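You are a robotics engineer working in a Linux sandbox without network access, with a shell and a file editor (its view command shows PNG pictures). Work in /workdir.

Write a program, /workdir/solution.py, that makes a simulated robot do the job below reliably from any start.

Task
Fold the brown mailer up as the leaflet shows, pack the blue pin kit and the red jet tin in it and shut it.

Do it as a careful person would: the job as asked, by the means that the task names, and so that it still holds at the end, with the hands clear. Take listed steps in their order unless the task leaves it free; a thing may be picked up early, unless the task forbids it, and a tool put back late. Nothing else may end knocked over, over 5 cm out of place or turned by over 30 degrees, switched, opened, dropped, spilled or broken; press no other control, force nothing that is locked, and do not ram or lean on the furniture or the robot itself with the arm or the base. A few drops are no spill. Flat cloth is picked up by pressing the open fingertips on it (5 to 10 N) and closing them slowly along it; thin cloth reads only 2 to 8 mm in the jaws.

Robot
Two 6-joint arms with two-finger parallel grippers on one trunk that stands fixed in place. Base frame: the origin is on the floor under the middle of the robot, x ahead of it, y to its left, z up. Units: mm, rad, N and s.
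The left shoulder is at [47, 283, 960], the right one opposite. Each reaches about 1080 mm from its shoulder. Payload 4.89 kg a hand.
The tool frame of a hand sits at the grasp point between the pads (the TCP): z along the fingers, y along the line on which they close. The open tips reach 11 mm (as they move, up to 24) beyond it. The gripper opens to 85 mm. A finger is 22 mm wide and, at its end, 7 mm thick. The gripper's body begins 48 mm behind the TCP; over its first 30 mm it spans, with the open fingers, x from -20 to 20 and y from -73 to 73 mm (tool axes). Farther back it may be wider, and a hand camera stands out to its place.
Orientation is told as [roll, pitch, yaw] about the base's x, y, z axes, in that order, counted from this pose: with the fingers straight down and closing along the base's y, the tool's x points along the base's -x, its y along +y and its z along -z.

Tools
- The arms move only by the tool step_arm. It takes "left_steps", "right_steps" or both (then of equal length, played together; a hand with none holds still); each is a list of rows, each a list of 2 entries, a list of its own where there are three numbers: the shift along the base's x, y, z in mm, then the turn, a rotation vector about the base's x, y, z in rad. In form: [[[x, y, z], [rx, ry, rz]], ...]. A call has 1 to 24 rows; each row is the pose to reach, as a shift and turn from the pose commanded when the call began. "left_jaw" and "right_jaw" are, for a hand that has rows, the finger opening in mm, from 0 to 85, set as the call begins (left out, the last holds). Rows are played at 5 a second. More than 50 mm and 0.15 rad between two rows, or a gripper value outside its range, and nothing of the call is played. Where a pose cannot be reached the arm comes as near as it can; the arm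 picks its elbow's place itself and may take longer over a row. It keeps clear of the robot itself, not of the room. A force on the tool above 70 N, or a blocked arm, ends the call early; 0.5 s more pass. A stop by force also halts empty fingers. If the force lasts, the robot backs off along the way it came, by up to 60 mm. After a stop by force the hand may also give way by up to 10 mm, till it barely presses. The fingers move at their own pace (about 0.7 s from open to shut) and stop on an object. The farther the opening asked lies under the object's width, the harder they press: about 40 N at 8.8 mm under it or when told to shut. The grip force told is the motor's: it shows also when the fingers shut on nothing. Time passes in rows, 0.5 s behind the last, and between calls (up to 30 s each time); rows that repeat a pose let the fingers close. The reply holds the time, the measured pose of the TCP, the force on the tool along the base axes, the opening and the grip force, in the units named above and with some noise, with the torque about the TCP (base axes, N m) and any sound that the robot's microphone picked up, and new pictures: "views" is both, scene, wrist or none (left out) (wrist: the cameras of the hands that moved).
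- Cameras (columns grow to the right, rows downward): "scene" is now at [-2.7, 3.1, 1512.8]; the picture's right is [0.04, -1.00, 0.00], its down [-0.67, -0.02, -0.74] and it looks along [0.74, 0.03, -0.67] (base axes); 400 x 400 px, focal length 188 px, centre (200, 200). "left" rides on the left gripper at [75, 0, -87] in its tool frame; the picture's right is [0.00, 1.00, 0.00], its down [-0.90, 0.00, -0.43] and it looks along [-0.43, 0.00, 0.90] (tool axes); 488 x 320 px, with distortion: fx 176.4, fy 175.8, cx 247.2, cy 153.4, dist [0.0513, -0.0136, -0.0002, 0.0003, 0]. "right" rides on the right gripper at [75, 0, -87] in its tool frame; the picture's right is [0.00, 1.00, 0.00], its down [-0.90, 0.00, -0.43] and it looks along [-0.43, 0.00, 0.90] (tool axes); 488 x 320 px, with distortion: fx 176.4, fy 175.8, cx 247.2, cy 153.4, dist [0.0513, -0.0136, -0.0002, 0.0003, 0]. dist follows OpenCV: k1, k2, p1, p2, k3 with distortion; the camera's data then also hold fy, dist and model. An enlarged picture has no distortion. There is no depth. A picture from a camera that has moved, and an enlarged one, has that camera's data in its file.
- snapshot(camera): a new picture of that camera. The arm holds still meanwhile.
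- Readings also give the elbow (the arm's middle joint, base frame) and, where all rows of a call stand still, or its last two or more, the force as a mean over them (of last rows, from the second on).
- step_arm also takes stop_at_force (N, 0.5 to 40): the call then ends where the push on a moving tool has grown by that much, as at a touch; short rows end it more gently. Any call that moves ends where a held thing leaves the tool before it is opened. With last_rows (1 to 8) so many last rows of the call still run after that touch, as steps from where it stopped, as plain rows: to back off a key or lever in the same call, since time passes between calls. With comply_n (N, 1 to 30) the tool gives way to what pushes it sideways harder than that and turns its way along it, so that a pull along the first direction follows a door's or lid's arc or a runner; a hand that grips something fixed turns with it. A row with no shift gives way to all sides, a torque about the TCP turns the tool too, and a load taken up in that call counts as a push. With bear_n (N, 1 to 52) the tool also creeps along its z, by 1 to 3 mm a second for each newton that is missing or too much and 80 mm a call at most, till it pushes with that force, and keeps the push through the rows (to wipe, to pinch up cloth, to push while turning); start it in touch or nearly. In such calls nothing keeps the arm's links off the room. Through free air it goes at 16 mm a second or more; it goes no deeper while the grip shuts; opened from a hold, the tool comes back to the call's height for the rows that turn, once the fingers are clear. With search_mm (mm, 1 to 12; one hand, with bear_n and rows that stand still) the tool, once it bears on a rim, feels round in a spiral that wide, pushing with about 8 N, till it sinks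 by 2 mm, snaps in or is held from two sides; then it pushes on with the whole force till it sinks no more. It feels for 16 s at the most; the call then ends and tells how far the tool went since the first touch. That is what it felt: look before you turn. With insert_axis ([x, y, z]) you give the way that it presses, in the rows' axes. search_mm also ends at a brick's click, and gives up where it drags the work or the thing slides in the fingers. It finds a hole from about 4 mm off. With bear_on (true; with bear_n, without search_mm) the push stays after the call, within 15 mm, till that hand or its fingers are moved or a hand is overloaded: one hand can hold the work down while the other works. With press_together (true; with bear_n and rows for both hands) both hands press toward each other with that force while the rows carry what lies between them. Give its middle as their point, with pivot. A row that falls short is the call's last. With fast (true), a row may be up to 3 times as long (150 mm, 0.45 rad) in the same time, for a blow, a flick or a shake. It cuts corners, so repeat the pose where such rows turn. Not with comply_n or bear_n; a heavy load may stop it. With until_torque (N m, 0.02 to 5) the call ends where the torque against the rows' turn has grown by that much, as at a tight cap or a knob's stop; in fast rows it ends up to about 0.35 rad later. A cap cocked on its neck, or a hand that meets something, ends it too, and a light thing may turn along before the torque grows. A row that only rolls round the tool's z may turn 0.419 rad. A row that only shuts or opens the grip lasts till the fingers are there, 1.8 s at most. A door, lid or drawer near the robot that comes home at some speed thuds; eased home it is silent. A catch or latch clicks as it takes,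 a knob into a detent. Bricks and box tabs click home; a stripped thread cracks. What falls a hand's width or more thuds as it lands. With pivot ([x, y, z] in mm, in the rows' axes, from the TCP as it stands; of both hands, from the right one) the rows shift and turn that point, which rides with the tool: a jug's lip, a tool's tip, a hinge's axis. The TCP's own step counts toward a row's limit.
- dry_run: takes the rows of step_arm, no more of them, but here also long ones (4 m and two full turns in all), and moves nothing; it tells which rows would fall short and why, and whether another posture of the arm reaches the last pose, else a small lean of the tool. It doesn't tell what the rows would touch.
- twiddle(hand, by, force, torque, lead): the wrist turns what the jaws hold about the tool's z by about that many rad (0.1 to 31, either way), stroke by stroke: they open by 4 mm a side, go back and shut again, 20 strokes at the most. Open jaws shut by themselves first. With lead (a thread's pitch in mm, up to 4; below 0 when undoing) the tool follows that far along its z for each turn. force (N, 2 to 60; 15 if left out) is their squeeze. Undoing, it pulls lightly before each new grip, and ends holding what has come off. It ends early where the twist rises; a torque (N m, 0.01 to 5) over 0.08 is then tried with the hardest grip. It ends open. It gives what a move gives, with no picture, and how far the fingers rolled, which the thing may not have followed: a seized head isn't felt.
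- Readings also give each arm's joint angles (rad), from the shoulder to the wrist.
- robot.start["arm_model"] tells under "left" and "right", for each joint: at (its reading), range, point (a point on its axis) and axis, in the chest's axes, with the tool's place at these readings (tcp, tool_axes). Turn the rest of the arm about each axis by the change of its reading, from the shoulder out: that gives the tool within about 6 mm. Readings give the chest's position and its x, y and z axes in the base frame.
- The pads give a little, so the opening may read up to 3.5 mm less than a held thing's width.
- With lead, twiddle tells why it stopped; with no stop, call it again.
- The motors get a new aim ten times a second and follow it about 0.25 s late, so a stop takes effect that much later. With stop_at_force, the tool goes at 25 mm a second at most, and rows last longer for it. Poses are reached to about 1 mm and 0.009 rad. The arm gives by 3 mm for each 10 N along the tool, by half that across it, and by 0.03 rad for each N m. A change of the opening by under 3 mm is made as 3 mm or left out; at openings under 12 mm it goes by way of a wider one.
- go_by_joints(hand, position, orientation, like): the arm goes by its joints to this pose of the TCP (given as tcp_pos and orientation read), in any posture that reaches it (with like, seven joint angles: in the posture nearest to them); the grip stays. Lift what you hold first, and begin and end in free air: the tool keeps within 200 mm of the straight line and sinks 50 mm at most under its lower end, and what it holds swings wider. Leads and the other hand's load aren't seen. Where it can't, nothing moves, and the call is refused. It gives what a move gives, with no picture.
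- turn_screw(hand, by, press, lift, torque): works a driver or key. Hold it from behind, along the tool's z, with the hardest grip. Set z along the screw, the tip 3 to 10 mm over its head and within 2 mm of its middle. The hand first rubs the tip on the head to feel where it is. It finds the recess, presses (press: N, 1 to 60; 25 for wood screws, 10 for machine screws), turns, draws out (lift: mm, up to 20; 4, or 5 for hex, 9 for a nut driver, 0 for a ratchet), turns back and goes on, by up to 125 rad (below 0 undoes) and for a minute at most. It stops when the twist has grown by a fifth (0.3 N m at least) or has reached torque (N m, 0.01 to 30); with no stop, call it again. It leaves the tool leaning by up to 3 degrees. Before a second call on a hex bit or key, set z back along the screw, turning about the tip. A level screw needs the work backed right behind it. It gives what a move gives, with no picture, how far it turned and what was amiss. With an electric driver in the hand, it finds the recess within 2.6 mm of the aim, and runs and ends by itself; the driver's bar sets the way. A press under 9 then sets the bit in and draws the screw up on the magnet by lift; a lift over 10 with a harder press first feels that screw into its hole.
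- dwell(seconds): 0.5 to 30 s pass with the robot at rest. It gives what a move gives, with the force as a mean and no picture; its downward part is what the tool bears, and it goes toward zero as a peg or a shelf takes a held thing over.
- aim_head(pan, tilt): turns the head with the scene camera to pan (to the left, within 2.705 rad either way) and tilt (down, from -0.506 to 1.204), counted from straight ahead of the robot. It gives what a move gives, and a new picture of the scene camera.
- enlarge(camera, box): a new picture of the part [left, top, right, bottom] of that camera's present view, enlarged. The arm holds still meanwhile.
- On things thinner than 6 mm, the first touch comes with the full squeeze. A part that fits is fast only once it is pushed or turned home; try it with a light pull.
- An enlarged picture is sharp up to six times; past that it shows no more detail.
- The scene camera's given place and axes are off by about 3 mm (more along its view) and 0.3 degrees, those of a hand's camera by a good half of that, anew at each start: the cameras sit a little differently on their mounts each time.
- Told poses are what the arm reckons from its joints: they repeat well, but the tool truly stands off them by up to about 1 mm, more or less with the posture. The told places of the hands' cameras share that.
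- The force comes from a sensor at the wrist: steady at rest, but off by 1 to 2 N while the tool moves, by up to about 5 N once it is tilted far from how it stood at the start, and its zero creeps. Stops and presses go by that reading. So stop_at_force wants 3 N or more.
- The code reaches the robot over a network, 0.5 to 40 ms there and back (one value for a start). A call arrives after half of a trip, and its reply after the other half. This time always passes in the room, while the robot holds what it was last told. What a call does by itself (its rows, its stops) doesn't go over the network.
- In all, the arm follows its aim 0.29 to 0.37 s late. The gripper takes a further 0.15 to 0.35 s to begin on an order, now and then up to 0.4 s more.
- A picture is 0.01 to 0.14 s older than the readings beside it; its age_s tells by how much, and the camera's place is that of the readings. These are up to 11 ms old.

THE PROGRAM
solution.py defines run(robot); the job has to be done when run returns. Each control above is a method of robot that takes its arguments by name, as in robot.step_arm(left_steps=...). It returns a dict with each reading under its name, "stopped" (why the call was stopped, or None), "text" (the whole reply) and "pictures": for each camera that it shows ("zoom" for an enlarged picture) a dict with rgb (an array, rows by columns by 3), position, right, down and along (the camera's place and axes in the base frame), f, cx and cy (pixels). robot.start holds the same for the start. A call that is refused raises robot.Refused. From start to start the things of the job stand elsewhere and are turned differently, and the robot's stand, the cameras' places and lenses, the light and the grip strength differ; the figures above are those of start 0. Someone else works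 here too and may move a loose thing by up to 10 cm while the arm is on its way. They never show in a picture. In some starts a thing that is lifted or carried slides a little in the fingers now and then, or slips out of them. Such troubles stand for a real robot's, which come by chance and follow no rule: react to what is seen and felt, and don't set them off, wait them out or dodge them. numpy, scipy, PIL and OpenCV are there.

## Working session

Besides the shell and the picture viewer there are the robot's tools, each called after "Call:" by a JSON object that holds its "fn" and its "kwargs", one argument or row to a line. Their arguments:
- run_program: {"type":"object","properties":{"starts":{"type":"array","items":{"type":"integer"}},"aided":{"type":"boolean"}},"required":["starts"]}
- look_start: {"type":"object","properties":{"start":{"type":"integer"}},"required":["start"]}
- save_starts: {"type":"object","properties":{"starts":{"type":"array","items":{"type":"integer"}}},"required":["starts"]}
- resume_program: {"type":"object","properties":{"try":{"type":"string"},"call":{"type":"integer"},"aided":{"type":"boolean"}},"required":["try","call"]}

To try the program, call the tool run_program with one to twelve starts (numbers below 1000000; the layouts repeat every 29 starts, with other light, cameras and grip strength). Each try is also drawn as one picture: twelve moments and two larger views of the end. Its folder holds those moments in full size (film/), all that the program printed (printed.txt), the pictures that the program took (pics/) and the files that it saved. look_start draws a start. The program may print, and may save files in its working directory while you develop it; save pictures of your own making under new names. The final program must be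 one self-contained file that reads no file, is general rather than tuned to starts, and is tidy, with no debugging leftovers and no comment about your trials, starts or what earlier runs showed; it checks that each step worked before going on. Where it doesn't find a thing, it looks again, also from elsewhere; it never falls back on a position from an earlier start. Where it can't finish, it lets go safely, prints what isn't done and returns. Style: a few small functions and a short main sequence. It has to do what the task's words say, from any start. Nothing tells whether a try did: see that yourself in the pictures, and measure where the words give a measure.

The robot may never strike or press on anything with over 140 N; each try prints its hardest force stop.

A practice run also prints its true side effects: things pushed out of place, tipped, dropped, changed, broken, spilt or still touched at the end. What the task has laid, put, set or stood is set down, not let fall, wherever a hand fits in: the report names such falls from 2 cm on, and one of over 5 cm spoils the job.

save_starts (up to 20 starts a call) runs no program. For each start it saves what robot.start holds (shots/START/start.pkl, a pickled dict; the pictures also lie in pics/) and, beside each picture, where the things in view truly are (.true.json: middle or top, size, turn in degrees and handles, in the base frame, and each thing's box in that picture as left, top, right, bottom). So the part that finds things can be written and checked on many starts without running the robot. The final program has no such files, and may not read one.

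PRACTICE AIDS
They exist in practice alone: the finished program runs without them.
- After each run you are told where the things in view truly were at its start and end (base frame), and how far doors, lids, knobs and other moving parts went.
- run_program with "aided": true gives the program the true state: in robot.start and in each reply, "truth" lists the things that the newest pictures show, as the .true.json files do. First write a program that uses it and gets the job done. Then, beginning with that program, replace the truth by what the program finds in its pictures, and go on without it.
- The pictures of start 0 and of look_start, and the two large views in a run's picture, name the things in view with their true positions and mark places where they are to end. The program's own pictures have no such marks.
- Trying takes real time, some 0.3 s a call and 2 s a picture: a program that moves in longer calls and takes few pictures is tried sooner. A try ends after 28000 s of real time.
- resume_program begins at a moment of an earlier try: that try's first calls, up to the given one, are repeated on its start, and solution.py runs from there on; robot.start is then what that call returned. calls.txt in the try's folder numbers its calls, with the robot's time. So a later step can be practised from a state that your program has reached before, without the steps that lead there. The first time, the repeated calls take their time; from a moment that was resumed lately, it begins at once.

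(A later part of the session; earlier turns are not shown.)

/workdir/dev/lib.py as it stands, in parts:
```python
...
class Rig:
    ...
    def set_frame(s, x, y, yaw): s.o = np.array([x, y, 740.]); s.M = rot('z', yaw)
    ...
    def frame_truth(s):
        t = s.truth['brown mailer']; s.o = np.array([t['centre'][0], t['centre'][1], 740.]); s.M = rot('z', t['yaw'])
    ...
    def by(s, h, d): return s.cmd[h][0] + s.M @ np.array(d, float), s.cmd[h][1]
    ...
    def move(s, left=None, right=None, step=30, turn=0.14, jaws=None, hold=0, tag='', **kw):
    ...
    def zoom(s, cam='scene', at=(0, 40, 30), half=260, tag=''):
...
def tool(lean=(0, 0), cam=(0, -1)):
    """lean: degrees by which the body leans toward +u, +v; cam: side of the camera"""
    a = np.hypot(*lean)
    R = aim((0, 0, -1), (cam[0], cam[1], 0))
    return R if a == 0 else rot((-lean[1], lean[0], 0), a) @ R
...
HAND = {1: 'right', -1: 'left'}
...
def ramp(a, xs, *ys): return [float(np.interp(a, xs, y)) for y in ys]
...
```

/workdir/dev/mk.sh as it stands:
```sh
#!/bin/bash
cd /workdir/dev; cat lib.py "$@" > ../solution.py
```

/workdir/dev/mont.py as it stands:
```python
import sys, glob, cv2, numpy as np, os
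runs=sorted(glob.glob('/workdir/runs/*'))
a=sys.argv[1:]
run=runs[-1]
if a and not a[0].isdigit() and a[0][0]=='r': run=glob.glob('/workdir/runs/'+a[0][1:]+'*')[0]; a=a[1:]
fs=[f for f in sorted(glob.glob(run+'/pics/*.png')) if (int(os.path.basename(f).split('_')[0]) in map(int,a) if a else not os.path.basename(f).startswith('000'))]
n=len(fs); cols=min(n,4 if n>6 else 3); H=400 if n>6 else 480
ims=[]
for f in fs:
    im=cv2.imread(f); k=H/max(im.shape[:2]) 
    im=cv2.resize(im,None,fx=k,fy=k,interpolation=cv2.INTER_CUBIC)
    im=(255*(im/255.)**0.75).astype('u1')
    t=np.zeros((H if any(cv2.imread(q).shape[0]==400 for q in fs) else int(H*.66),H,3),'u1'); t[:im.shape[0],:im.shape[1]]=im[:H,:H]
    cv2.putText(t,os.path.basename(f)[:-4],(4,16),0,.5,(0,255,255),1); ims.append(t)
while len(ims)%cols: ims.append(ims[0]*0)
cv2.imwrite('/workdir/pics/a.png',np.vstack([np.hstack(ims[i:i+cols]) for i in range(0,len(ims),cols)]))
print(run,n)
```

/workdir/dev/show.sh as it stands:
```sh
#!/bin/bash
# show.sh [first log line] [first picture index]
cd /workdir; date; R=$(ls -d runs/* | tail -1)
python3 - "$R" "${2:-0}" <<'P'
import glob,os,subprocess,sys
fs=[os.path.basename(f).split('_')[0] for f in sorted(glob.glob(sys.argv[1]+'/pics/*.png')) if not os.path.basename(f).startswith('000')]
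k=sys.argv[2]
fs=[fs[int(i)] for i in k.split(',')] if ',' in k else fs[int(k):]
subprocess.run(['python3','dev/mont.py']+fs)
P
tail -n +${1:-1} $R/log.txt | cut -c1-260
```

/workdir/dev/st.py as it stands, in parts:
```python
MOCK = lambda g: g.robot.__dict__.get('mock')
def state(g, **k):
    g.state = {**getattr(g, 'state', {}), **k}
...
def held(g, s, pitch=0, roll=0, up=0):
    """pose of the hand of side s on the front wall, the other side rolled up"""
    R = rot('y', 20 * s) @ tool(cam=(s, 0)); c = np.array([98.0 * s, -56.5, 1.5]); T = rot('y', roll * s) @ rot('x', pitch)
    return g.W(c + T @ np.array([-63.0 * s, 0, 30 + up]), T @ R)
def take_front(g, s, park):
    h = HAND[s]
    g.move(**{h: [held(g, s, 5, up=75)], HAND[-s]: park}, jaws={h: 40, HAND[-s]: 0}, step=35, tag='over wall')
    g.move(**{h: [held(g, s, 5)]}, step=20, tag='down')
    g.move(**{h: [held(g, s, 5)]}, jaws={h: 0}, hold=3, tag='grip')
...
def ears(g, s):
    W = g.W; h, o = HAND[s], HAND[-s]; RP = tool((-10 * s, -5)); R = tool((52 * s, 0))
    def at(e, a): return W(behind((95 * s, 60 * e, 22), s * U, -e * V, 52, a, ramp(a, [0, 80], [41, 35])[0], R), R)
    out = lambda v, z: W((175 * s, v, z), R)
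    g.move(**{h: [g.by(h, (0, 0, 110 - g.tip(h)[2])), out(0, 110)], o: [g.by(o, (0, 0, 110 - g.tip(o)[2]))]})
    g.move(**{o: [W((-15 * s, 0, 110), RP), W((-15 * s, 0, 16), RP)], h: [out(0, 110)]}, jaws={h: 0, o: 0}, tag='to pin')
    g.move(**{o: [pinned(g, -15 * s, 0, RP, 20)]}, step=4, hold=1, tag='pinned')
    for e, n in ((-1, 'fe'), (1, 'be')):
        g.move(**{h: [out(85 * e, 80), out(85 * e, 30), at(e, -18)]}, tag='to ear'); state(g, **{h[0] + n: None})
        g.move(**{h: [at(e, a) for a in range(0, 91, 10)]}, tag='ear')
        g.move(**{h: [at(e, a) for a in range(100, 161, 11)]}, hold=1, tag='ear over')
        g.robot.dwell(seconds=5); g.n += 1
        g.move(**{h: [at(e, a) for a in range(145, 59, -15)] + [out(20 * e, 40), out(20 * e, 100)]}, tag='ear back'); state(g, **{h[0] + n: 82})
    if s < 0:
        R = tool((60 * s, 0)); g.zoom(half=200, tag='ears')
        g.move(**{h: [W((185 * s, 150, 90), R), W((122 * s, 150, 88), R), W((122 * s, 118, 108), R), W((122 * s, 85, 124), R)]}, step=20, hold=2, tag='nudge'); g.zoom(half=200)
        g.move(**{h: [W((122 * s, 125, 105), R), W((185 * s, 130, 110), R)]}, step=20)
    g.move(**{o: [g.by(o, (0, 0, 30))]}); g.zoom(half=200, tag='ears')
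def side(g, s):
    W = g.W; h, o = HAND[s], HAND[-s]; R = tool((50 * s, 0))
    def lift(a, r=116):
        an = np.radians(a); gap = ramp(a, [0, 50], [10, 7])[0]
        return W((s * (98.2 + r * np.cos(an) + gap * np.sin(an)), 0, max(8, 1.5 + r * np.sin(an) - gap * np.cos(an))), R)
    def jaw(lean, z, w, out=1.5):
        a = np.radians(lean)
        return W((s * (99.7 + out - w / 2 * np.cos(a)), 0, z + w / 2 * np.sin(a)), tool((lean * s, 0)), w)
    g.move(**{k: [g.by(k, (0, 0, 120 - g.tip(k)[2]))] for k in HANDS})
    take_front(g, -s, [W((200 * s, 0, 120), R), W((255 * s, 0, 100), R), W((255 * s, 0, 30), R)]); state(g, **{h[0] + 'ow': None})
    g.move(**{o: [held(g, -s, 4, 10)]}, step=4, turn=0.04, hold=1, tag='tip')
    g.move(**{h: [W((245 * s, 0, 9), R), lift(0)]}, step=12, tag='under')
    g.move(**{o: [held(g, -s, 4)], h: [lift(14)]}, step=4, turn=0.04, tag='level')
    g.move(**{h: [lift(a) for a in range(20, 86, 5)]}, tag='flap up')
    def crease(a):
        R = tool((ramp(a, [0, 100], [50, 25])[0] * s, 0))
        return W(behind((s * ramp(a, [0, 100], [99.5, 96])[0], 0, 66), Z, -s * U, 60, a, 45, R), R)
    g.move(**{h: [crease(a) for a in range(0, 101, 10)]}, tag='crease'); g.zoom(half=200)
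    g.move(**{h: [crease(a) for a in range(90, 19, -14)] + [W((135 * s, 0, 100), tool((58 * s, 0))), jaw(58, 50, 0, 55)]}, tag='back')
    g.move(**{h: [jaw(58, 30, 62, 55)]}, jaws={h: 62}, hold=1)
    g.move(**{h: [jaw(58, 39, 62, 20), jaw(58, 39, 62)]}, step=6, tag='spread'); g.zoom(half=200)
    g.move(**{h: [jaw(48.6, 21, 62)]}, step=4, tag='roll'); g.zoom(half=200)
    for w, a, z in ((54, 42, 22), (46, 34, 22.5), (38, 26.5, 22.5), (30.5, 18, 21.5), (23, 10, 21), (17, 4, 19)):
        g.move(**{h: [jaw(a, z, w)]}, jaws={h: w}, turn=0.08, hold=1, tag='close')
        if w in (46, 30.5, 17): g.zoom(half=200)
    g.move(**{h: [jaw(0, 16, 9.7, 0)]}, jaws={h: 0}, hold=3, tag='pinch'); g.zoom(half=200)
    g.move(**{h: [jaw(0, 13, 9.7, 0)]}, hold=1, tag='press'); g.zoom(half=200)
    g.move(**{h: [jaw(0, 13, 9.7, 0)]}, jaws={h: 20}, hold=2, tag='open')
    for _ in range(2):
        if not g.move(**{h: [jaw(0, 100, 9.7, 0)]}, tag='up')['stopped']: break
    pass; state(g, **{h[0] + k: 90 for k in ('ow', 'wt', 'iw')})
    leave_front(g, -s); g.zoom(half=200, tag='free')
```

Call:
{"fn": "run_program", "kwargs": {
  "starts": [2],
  "aided": true
}}

```text
start 2: the program ran to its end; ended at 223 s after 108 calls; force stops 0; side effects: none; picture: runs/021_start2/film.png
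truly, at the start (base frame, mm): brown mailer middle [708.0, 0.0, 741.0], turned -85.0 degrees; blue pin kit middle [789.0, 340.0, 749.0], turned -41.0 degrees; brown mailer inside top [712.0, 0.0, 743.0], turned -85.0 degrees; red jet tin middle [772.0, -315.0, 749.0], turned 118.0 degrees; brown mailer left inner wall middle [692.0, 199.0, 741.0], turned to 0.0 degrees (shut 90.0, open 0.0); brown mailer left wall top middle [695.0, 164.0, 741.0], turned to 0.0 degrees (shut 90.0, open 0.0); brown mailer left outer wall middle [698.0, 130.0, 741.0], turned to -0.0 degrees (shut 90.0, open 0.0); brown mailer left front ear middle [612.0, 113.0, 741.0], turned to -0.0 degrees (shut 90.0, open 0.0); brown mailer left back ear middle [785.0, 127.0, 741.0], turned to 0.0 degrees (shut 90.0, open 0.0); brown mailer left lid wing middle [874.0, 124.0, 741.0], turned to 0.0 degrees (shut 90.0, open 0.0); brown mailer right front ear middle [632.0, -127.0, 741.0], turned to -0.0 degrees (shut 90.0, open 0.0); brown mailer right inner wall middle [725.0, -198.0, 741.0], turned to 0.0 degrees (shut 90.0, open 0.0); brown mailer right wall top middle [722.0, -164.0, 741.0], turned to 0.0 degrees (shut 90.0, open 0.0); brown mailer right outer wall middle [719.0, -129.0, 741.0], turned to -0.0 degrees (shut 90.0, open 0.0); brown mailer front wall middle [621.0, -7.0, 741.0], turned to 0.0 degrees (shut 90.0, open 0.0); brown mailer back wall middle [796.0, 7.0, 741.0], turned to -0.0 degrees (shut 90.0, open 0.0)
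truly, at the end (base frame, mm): brown mailer middle [633.0, -2.0, 741.0], turned -91.0 degrees; blue pin kit middle [789.0, 340.0, 749.0], turned -41.0 degrees; brown mailer inside top [637.0, -2.0, 743.0], turned -91.0 degrees; red jet tin middle [772.0, -315.0, 749.0], turned 118.0 degrees; brown mailer right inner wall middle [632.0, -112.0, 811.0], turned to 63.1 degrees (shut 90.0, open 0.0); brown mailer right wall top middle [631.0, -140.0, 794.0], turned to 38.6 degrees (shut 90.0, open 0.0); brown mailer right back ear middle [669.0, -99.0, 776.0], turned to 85.4 degrees (shut 90.0, open 0.0); brown mailer right front ear middle [598.0, -96.0, 774.0], turned to 89.2 degrees (shut 90.0, open 0.0); brown mailer right outer wall middle [631.0, -120.0, 766.0], turned to 50.9 degrees (shut 90.0, open 0.0); brown mailer front wall middle [574.0, -1.0, 773.0], turned to 85.3 degrees (shut 90.0, open 0.0); brown mailer right lid wing middle [735.0, -114.0, 846.0], turned to 0.8 degrees (shut 90.0, open 0.0); brown mailer left front ear middle [601.0, 95.0, 774.0], turned to 88.6 degrees (shut 90.0, open 0.0); brown mailer lid middle [736.0, -3.0, 846.0], turned to -28.5 degrees (shut 90.0, open 0.0); brown mailer back wall middle [696.0, -3.0, 773.0], turned to 79.2 degrees (shut 90.0, open 0.0); brown mailer left back ear middle [673.0, 95.0, 776.0], turned to 83.9 degrees (shut 90.0, open 0.0); brown mailer left outer wall middle [636.0, 128.0, 742.0], turned to 0.5 degrees (shut 90.0, open 0.0)
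truly, parts that move: brown mailer left inner wall turns from 90 (shut) to 0 (open) degrees: 0 at the start, 0 to 0.2 on the way, 0.2 at the end; brown mailer left wall top turns from 90 (shut) to 0 (open) degrees: 0 at the start, 0 to 1.1 on the way, 0.9 at the end; brown mailer left outer wall turns from 90 (shut) to 0 (open) degrees: -0 at the start, -0 to 8.4 on the way, 0.5 at the end; brown mailer left front ear turns from 90 (shut) to 0 (open) degrees: -0 at the start, -41.7 to 153 on the way, 88.6 at the end; brown mailer left back ear turns from 90 (shut) to 0 (open) degrees: 0 at the start, -12.2 to 144.4 on the way, 83.9 at the end; brown mailer left lid wing turns from 90 (shut) to 0 (open) degrees: 0 at the start, 0 to 7 on the way, 1.5 at the end; brown mailer right front ear turns from 90 (shut) to 0 (open) degrees: -0 at the start, -41.7 to 153.6 on the way, 89.2 at the end; brown mailer right inner wall turns from 90 (shut) to 0 (open) degrees: 0 at the start, 0 to 113.9 on the way, 63.1 at the end
```

```bash
cd /workdir; dev/show.sh 9 -14,-11,-8,-6,-5,-4,-3,-1 | grep -E "PIC|more|over t|nudge|close|pinch|press|open|up t|Dec|Sun"
```

```text
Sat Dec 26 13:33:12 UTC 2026
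10 over t25 lF[0.6,1.7,18.4] r[29.5,-24.7,35.4] w0 F[-0.6,-9.3,4.5] 
11 PIC  fw=140 lfe=-10 rfe=-10 ([1.0,3.0,1.0],-89.0,0)
12 more t26 lF[1.0,2.9,17.8] r[29.3,-21.4,32.5] w0 F[0.4,-11.6,7.3] 
13 PIC  fw=145 lfe=-22 rfe=-22 ([2.0,3.0,1.0],-89.0,0)
14 more t27 lF[0.8,3.4,18.0] r[29.3,-19.7,29.8] w0 F[1.9,-12.1,10.3] 
15 PIC  fw=148 lfe=-31 rfe=-31 ([1.0,3.0,1.0],-89.0,0)
19 PIC free fw=88 lfe=-20 rfe=-20 ([1.0,2.0,2.0],-89.0,0)
30 lid up t68 lF[-1.9,1.1,18.4] r[61.6,161.2,154.1] w0 F[3.0,0.7,0.3] 
31 lid up t70 lF[-1.9,1.2,18.4] r[61.8,51.5,186.1] w0 F[1.5,-0.0,0.4] 
33 over t76 lF[-2.6,-9.3,19.9] r[76.7,25.4,35.8] w0 F[5.3,14.7,8.9] 
34 more t78 lF[-2.3,-9.4,19.8] r[76.3,23.1,32.9] w0 F[5.5,15.8,12.6] 
35 PIC  bw=144 fw=85 lfe=-11 l=-55 rbe=-20 rfe=-12 ([-1.0,2.0,1.0],-90.0,0)
36 more t79 lF[-2.4,-9.1,19.7] r[76.6,22.1,31.8] w0 F[4.4,17.9,19.5] 
37 PIC  bw=146 fw=85 lfe=-11 l=-58 rbe=-22 rfe=-12 ([-1.0,2.0,1.0],-90.0,0)
40 PIC free bw=81 fw=85 lbe=-12 lfe=-11 l=-30 rbe=-9 rfe=-12 ([-1.0,2.0,1.0],-90.0,0)
46 ear over t104 lF[-1.5,-4.2,20.1] r[68.9,-33.1,22.2] w0 F[2.7,-0.6,0.5] 
51 ear over t119 lF[-1.1,-3.8,20.2] r[69.1,33.0,23.0] w0 F[2.4,-1.8,1.0] 
55 PIC ears bw=75 fw=77 lbe=-12 lfe=-11 l=-30 rbe=85 rfe=89 ([0.0,1.0,1.0],-90.0,0)
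61 ear over t145 l[-69.7,-33.2,22.0] w0 F[-0.9,0.2,1.8] rF[2.5,-4.5,22.5] 
66 ear over t161 l[-69.4,33.4,21.8] w0 F[-1.3,-2.1,2.4] rF[5.4,-4.3,22.3] 
69 PIC ears bw=75 fw=78 lbe=84 lfe=89 l=-30 rbe=85 rfe=89 ([3.0,1.0,1.0],-91.0,0)
70 nudge t174 l[-123.1,85.5,123.3] w0 F[-0.8,-0.4,0.0] rF[4.6,-3.6,22.2] 
71 PIC  bw=92 fw=78 lbe=84 lfe=89 llw=7 l=-20 rbe=85 rfe=89 ([3.0,1.0,1.0],-91.0,0)
74 PIC ears bw=82 fw=78 lbe=84 lfe=89 l=-26 rbe=85 rfe=89 ([2.0,1.0,1.0],-91.0,0)
82 flap up t195 lF[-0.9,-0.7,1.3] r[115.5,0.0,116.5] w0 F[2.4,-0.4,-0.1] 
84 PIC  bw=79 fw=86 lbe=84 lfe=89 l=-27 rbe=96 rfe=91 riw=30 row=90 rwt=68 ([-0.0,1.0,2.0],-91.0,0)
88 PIC  bw=79 fw=85 lbe=84 lfe=89 rbe=89 rfe=90 riw=13 row=90 rwt=40 ([0.0,0.0,2.0],-91.0,0)
90 PIC  bw=79 fw=86 lbe=84 lfe=89 rbe=90 rfe=89 riw=26 row=88 rwt=66 ([-0.0,1.0,2.0],-91.0,0)
91 close t208 lF[-1.4,-0.0,-0.2] r[81.2,0.6,41.0] w53 F[1.8,-1.3,3.2] 
92 close t210 lF[-1.4,-0.7,-0.1] r[82.2,0.3,36.7] w46 F[1.3,-0.5,3.5] 
93 PIC  bw=80 fw=86 lbe=84 lfe=89 rbe=92 rfe=89 riw=50 row=88 rwt=72 ([0.0,0.0,2.0],-91.0,0)
94 close t211 lF[-1.1,0.1,0.3] r[84.7,0.2,32.2] w38 F[0.0,-1.0,3.6] 
95 close t212 lF[-0.5,0.2,0.3] r[86.8,0.3,27.2] w31 F[-1.0,-0.1,2.8] 
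96 PIC  bw=80 fw=86 lbe=84 lfe=89 rbe=89 rfe=89 riw=83 row=88 rwt=68 ([0.0,0.0,2.0],-91.0,0)
97 close t214 lF[1.2,-0.6,0.5] r[89.8,0.2,23.9] w23 F[-1.3,-0.1,3.3] 
98 close t215 lF[0.9,0.0,0.5] r[92.4,0.3,22.1] w16 F[-1.5,-1.0,3.5] 
99 PIC  bw=80 fw=86 lbe=84 lfe=89 rbe=89 rfe=89 riw=105 row=89 rwt=66 ([1.0,1.0,2.0],-91.0,0)
100 pinch t216 lF[-1.0,0.6,0.3] r[95.2,0.9,19.3] w9 F[0.7,-1.5,8.0] 
101 PIC  bw=81 fw=86 lbe=84 lfe=89 rbe=90 rfe=90 riw=114 row=90 rwt=66 ([-0.0,1.0,2.0],-91.0,0)
102 press t217 lF[-0.9,0.9,0.3] r[95.2,0.9,19.3] w9 F[1.1,-3.1,14.1] 
103 PIC  bw=82 fw=86 lbe=84 lfe=89 rbe=90 rfe=90 riw=114 row=90 rwt=66 ([-0.0,1.0,2.0],-91.0,0)
104 open t219 lF[0.1,0.4,1.1] r[95.1,0.9,19.7] w20 F[-1.1,0.3,0.1] 
105 up t221 lF[-0.5,-0.5,0.5] r[95.2,0.6,100.2] w20 F[0.2,0.6,0.0] 
108 PIC free bw=79 fw=85 lbe=84 lfe=89 l=-28 rbe=85 rfe=89 riw=63 row=51 rwt=39 ([1.0,0.0,1.0],-91.0,0)
```

View /workdir/pics/a.png

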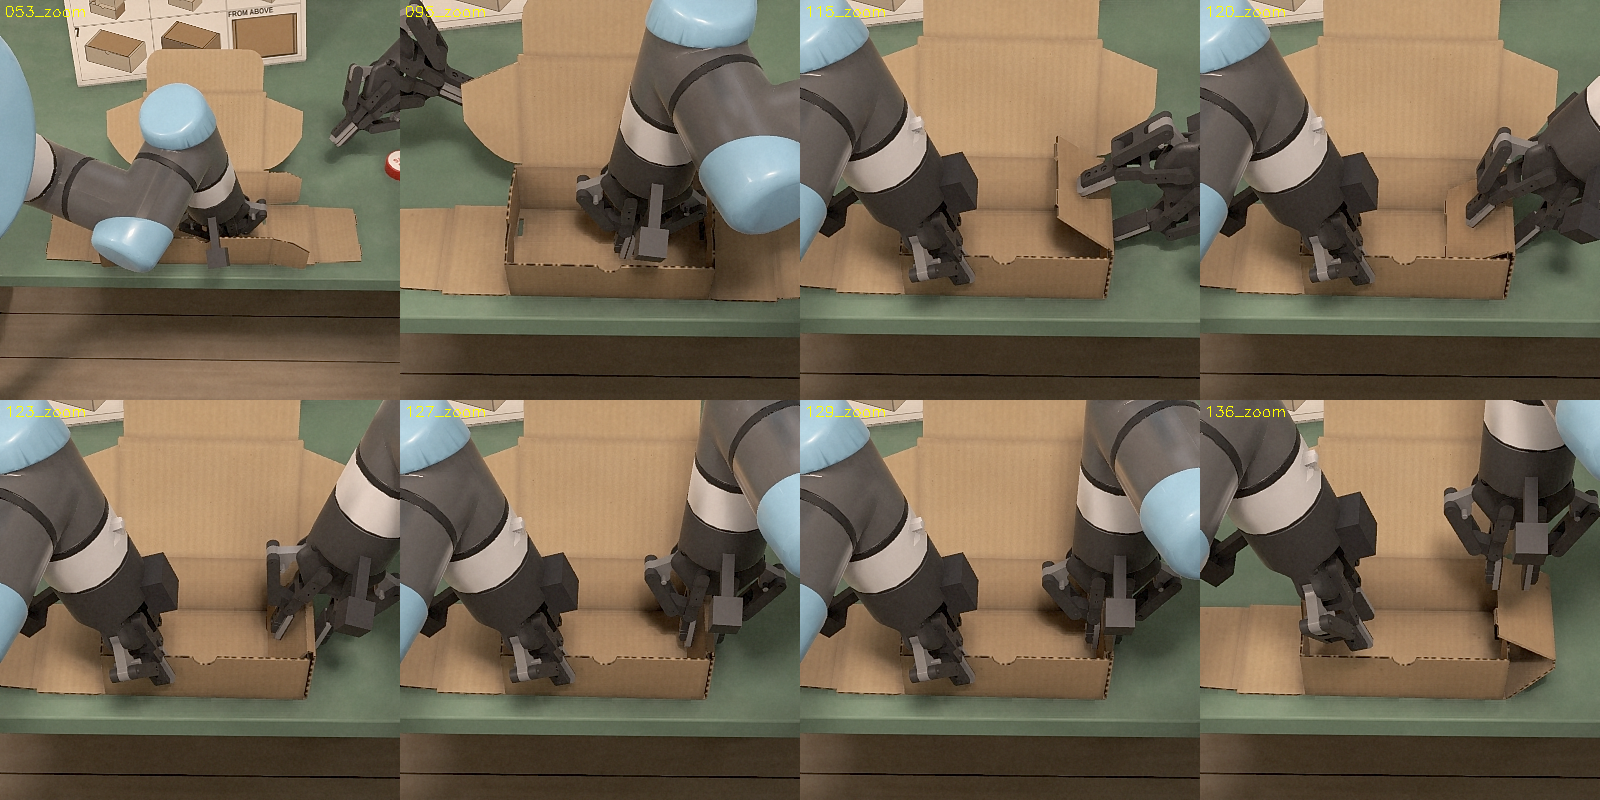

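```bash
cd /workdir/dev; python3 - <<'E'
s=open('st.py').read()
a=s.index("    if s < 0:\n        R = tool((60"); b=s.index("    g.move(**{o: [g.by(o, (0, 0, 30))]})")
s=s[:a]+s[b:]
s=s.replace("def side(g, s):","""def nudge(g, s, to, start=40):
    W = g.W; h = HAND[s]; R = tool((50 * s, 0))
    def at(a, u=66):
        an = np.radians(a); r = ramp(a, [40, 90], [138, 126])[0]
        return W((u * s, 58 + r * np.cos(an) + 13 * np.sin(an), 64 + r * np.sin(an) - 13 * np.cos(an)), R)
    g.move(**{h: [W((175 * s, 60, 190), R), at(start, 125), at(start)]}, step=35)
    g.move(**{h: [at(a) for a in np.linspace(start, to, 10)]}, hold=10 if to > 100 else 1, tag='nudge'); g.zoom(half=240)
    g.move(**{h: [at(a) for a in np.linspace(to, 60, 8)] + [at(60, 125), W((190 * s, 40, 190), R)]}, step=35); g.zoom(half=240)
def side(g, s):""")
s=s.replace("""    take_front(g, -s, [W((200 * s, 0, 120), R), W((255 * s, 0, 100), R), W((255 * s, 0, 30), R)]); state(g, **{h[0] + 'ow': None})
    g.move(**{o: [held(g, -s, 4, 10)]},""","""    take_front(g, -s, [W((200 * s, 0, 130), R)])
    if s > 0: nudge(g, s, 115); state(g, l=-10, bw=84)
    state(g, **{h[0] + 'ow': None})
    g.move(**{h: [W((255 * s, 0, 100), R), W((255 * s, 0, 30), R)]})
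    g.move(**{o: [held(g, -s, 4, 10)]},""")
s=s.replace("""W((135 * s, 0, 100), tool((58 * s, 0))), jaw(58, 50, 0, 55)]}, tag='back')""","""W((135 * s, 0, 135), R)]}, tag='back'); g.zoom(half=240)
    nudge(g, s, 92, 52)
    g.move(**{h: [W((190 * s, 0, 120), R), jaw(58, 50, 0, 75)]})""")
s=s.replace("g.move(**{h: [jaw(58, 30, 62, 55)]}, jaws","g.move(**{h: [jaw(58, 30, 62, 70)]}, jaws")
s=s.replace("tag='spread'); g.zoom(half=200)","tag='spread')")
s=s.replace("g.move(**{h: [jaw(0, 16, 9.7, 0)]}, jaws={h: 0}","g.move(**{h: [jaw(0, 13, 12.5, 0)]}, jaws={h: 12.5}, hold=1, tag='close'); g.zoom(half=200)\n    g.move(**{h: [jaw(0, 12, 9.7, 0)]}, jaws={h: 0}")
s=s.replace("    g.move(**{h: [jaw(0, 13, 9.7, 0)]}, hold=1, tag='press'); g.zoom(half=200)\n","")
open('st.py','w').write(s)
E
cat > e6.py <<'E'
def run(robot):
    g = Rig(robot); g.set_frame(632, -1, -91); state(g, bw=82, l=-27, fw=77, rfe=90, lfe=90, rbe=90, lbe=90)
    if MOCK(g): g.move(right=[g.W((15, 0, 25), tool((10, -5)))], left=[g.W((-185, 130, 110), tool((-60, 0)))], jaws=dict(left=0, right=0))
    else: g.zoom(); g.frame_truth()
    side(g, 1)
    if MOCK(g): side(g, -1)
E
./mk.sh st.py e6.py; python3 mock.py 2; sed -n 72,75p ../runs/021_start2/calls.txt
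```

```text
5 grip | card=-1 left link fw row1
7 nudge | card=-0 right link tf row1
8  | card=1 right link tf row7
10 tip | card=-1 left link fw row1
12 level | card=-1 left link fw row3
17 nudge | card=-1 right link tf row5
18  | card=-0 right link tf row3
29 close | card=5 right link rbe row1
30 pinch | card=-0 right link rbe row1
33  | card=4 left link fw row1
38 grip | card=-1 right link fw row1
40 tip | card=-1 right link fw row1
42 level | card=-1 right link fw row3
47 nudge | card=-1 left link tf row5
48  | card=-0 left link tf row3
59 close | card=5 left link lfe row1
60 pinch | card=-0 left link lfe row1
63  | card=4 right link fw row1
72 175.6 s step_arm
73 176.5 s step_arm
74 176.5 s enlarge
75 178.0 s step_arm
```

Call:
{"fn": "resume_program", "kwargs": {
  "try": "runs/021_start2",
  "call": 74,
  "aided": true
}}

```text
start 2: the program ran to its end; ended at 248 s after 48 calls; force stops 0; side effects: none; picture: runs/022_start2/film.png
truly, at the start (base frame, mm): brown mailer middle [708.0, 0.0, 741.0], turned -85.0 degrees; blue pin kit middle [789.0, 340.0, 749.0], turned -41.0 degrees; brown mailer inside top [712.0, 0.0, 743.0], turned -85.0 degrees; red jet tin middle [772.0, -315.0, 749.0], turned 118.0 degrees; brown mailer left inner wall middle [692.0, 199.0, 741.0], turned to 0.0 degrees (shut 90.0, open 0.0); brown mailer left wall top middle [695.0, 164.0, 741.0], turned to 0.0 degrees (shut 90.0, open 0.0); brown mailer left outer wall middle [698.0, 130.0, 741.0], turned to -0.0 degrees (shut 90.0, open 0.0); brown mailer left front ear middle [612.0, 113.0, 741.0], turned to -0.0 degrees (shut 90.0, open 0.0); brown mailer left back ear middle [785.0, 127.0, 741.0], turned to 0.0 degrees (shut 90.0, open 0.0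); brown mailer left lid wing middle [874.0, 124.0, 741.0], turned to 0.0 degrees (shut 90.0, open 0.0); brown mailer right front ear middle [632.0, -127.0, 741.0], turned to -0.0 degrees (shut 90.0, open 0.0); brown mailer right inner wall middle [725.0, -198.0, 741.0], turned to 0.0 degrees (shut 90.0, open 0.0); brown mailer right wall top middle [722.0, -164.0, 741.0], turned to 0.0 degrees (shut 90.0, open 0.0); brown mailer right outer wall middle [719.0, -129.0, 741.0], turned to -0.0 degrees (shut 90.0, open 0.0); brown mailer front wall middle [621.0, -7.0, 741.0], turned to 0.0 degrees (shut 90.0, open 0.0); brown mailer back wall middle [796.0, 7.0, 741.0], turned to -0.0 degrees (shut 90.0, open 0.0)
truly, at the end (base frame, mm): brown mailer middle [634.0, -3.0, 741.0], turned -94.0 degrees; blue pin kit middle [789.0, 340.0, 749.0], turned -41.0 degrees; brown mailer inside top [638.0, -3.0, 743.0], turned -94.0 degrees; red jet tin middle [772.0, -315.0, 749.0], turned 118.0 degrees; brown mailer right inner wall middle [627.0, -111.0, 809.0], turned to 54.8 degrees (shut 90.0, open 0.0); brown mailer right lid wing middle [699.0, -118.0, 859.0], turned to 0.6 degrees (shut 90.0, open 0.0); brown mailer right wall top middle [626.0, -141.0, 793.0], turned to 52.4 degrees (shut 90.0, open 0.0); brown mailer right back ear middle [664.0, -102.0, 775.0], turned to 85.5 degrees (shut 90.0, open 0.0); brown mailer right front ear middle [593.0, -97.0, 774.0], turned to 87.4 degrees (shut 90.0, open 0.0); brown mailer right outer wall middle [627.0, -121.0, 766.0], turned to 50.3 degrees (shut 90.0, open 0.0); brown mailer front wall middle [575.0, 1.0, 773.0], turned to 83.8 degrees (shut 90.0, open 0.0); brown mailer left front ear middle [606.0, 95.0, 774.0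], turned to 88.3 degrees (shut 90.0, open 0.0); brown mailer lid middle [707.0, -8.0, 858.0], turned to -1.2 degrees (shut 90.0, open 0.0); brown mailer back wall middle [695.0, -7.0, 773.0], turned to 82.9 degrees (shut 90.0, open 0.0); brown mailer tuck flap middle [718.0, -9.0, 940.0], turned to 1.0 degrees (shut 90.0, open 0.0); brown mailer left back ear middle [676.0, 92.0, 775.0], turned to 83.6 degrees (shut 90.0, open 0.0)
truly, parts that move: brown mailer left inner wall turns from 90 (shut) to 0 (open) degrees: 0 at the start, 0 to 0 on the way, 0 at the end; brown mailer left wall top turns from 90 (shut) to 0 (open) degrees: 0 at the start, 0 to 1 on the way, 1 at the end; brown mailer left outer wall turns from 90 (shut) to 0 (open) degrees: -0 at the start, -0 to 12.5 on the way, 0.5 at the end; brown mailer left front ear turns from 90 (shut) to 0 (open) degrees: -0 at the start, -41.7 to 153 on the way, 88.3 at the end; brown mailer left back ear turns from 90 (shut) to 0 (open) degrees: 0 at the start, -12.2 to 144.4 on the way, 83.6 at the end; brown mailer left lid wing turns from 90 (shut) to 0 (open) degrees: 0 at the start, 0 to 7 on the way, 1.4 at the end; brown mailer right front ear turns from 90 (shut) to 0 (open) degrees: -0 at the start, -41.7 to 153.6 on the way, 87.4 at the end; brown mailer right inner wall turns from 90 (shut) to 0 (open) degrees: 0 at the start, 0 to 103.8 on the way, 54.8 at the end
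```

```bash
cd /workdir; dev/show.sh 1 -13,-12,-9,-8,-6,-4,-2,-1 | grep -E "PIC|more|nudge|close|pinch|press|open|up t|Dec|Sun"
```

```text
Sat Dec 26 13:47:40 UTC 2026
2 PIC  bw=82 fw=78 lbe=84 lfe=89 l=-26 rbe=85 rfe=89 ([-0.0,1.0,1.0],-91.0,0)
8 nudge t192 lF[-0.5,-1.8,0.8] r[66.5,16.6,183.7] w0 F[1.6,0.6,0.6] 
9 PIC  bw=92 fw=92 lbe=84 lfe=89 l=12 rbe=85 rfe=89 ([1.0,-1.0,9.0],-91.0,8)
11 PIC  bw=84 fw=85 lbe=84 lfe=89 rbe=85 rfe=89 ([0.0,0.0,2.0],-91.0,0)
16 flap up t207 lF[-1.6,-1.0,-0.4] r[115.8,-0.5,116.9] w0 F[2.7,-0.8,0.6] 
18 PIC  bw=83 fw=83 lbe=84 lfe=89 rbe=94 rfe=94 riw=22 row=91 rwt=83 ([-13.0,-2.2,5.0],-91.0,3)
20 PIC  bw=83 fw=83 lbe=84 lfe=89 low=2 rbe=85 rfe=89 riw=8 row=46 rwt=41 ([-13.0,-1.2,7.0],-91.0,3)
22 nudge t218 lF[-0.5,-0.8,0.3] r[65.9,66.9,190.6] w0 F[1.5,0.0,0.6] 
23 PIC  bw=91 fw=84 lbe=84 lfe=89 rbe=88 rfe=89 riw=8 ([-13.0,-1.2,7.0],-91.0,3)
25 PIC  bw=85 fw=83 lbe=84 lfe=89 low=2 rbe=85 rfe=89 riw=8 row=46 ([-13.0,-1.2,7.0],-91.0,3)
30 PIC  bw=84 fw=83 lbe=84 lfe=89 low=2 rbe=89 rfe=89 riw=15 row=86 rwt=87 ([-13.0,-1.2,6.0],-91.0,3)
31 close t230 lF[0.6,0.7,-3.3] r[81.9,-0.5,43.0] w55 F[-0.3,-1.4,6.7] 
32 close t232 lF[0.6,0.4,-3.2] r[82.4,-0.3,37.1] w46 F[-0.7,-1.1,5.2] 
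33 PIC  bw=84 fw=83 lbe=84 lfe=89 rbe=89 rfe=89 riw=54 row=88 rwt=88 ([-14.0,-2.2,4.0],-91.0,3)
34 close t233 lF[3.3,1.5,-3.9] r[83.4,0.2,33.6] w40 F[-2.8,-0.7,6.9] 
35 close t234 lF[5.3,1.8,-4.6] r[84.6,0.7,30.5] w32 F[-5.8,-0.2,8.0] 
36 PIC  bw=84 fw=84 lbe=84 lfe=89 rbe=89 rfe=89 riw=74 row=89 rwt=90 ([-13.0,-1.2,5.0],-91.0,2)
37 close t236 lF[11.0,2.8,-6.3] r[84.8,0.1,30.6] w26 F[-13.1,-3.6,16.6] 
38 close t238 lF[15.6,4.4,-6.9] r[84.9,0.0,31.0] w21 F[-17.3,-5.3,22.9] 
39 PIC  bw=84 fw=84 lbe=84 lfe=89 rbe=89 rfe=89 riw=75 row=89 rwt=90 ([-9.0,-0.2,6.0],-92.0,3)
40 close t239 lF[17.2,4.5,-8.2] r[83.9,0.4,30.5] w19 F[-20.1,-6.7,35.3] 
41 PIC  bw=84 fw=85 lbe=84 lfe=89 rbe=89 rfe=89 riw=75 row=89 rwt=89 ([-8.0,-0.1,6.0],-92.0,3)
42 pinch t240 lF[17.8,5.3,-8.5] r[84.4,0.5,30.5] w19 F[-22.5,-6.8,37.5] 
43 PIC  bw=84 fw=85 lbe=84 lfe=89 rbe=89 rfe=89 riw=76 row=89 rwt=88 ([-8.0,-0.1,6.0],-92.0,3)
44 open t242 lF[19.2,5.1,-7.6] r[85.8,0.7,24.4] w24 F[-21.7,-2.8,22.1] 
45 up t244 lF[17.1,2.3,12.1] r[89.8,-2.3,95.8] w22 F[-16.0,-1.4,-10.1] 
48 PIC free bw=83 fw=84 lbe=84 lfe=88 rbe=86 rfe=87 riw=55 row=50 rwt=52 ([2.0,1.0,1.0],-94.0,0)
```

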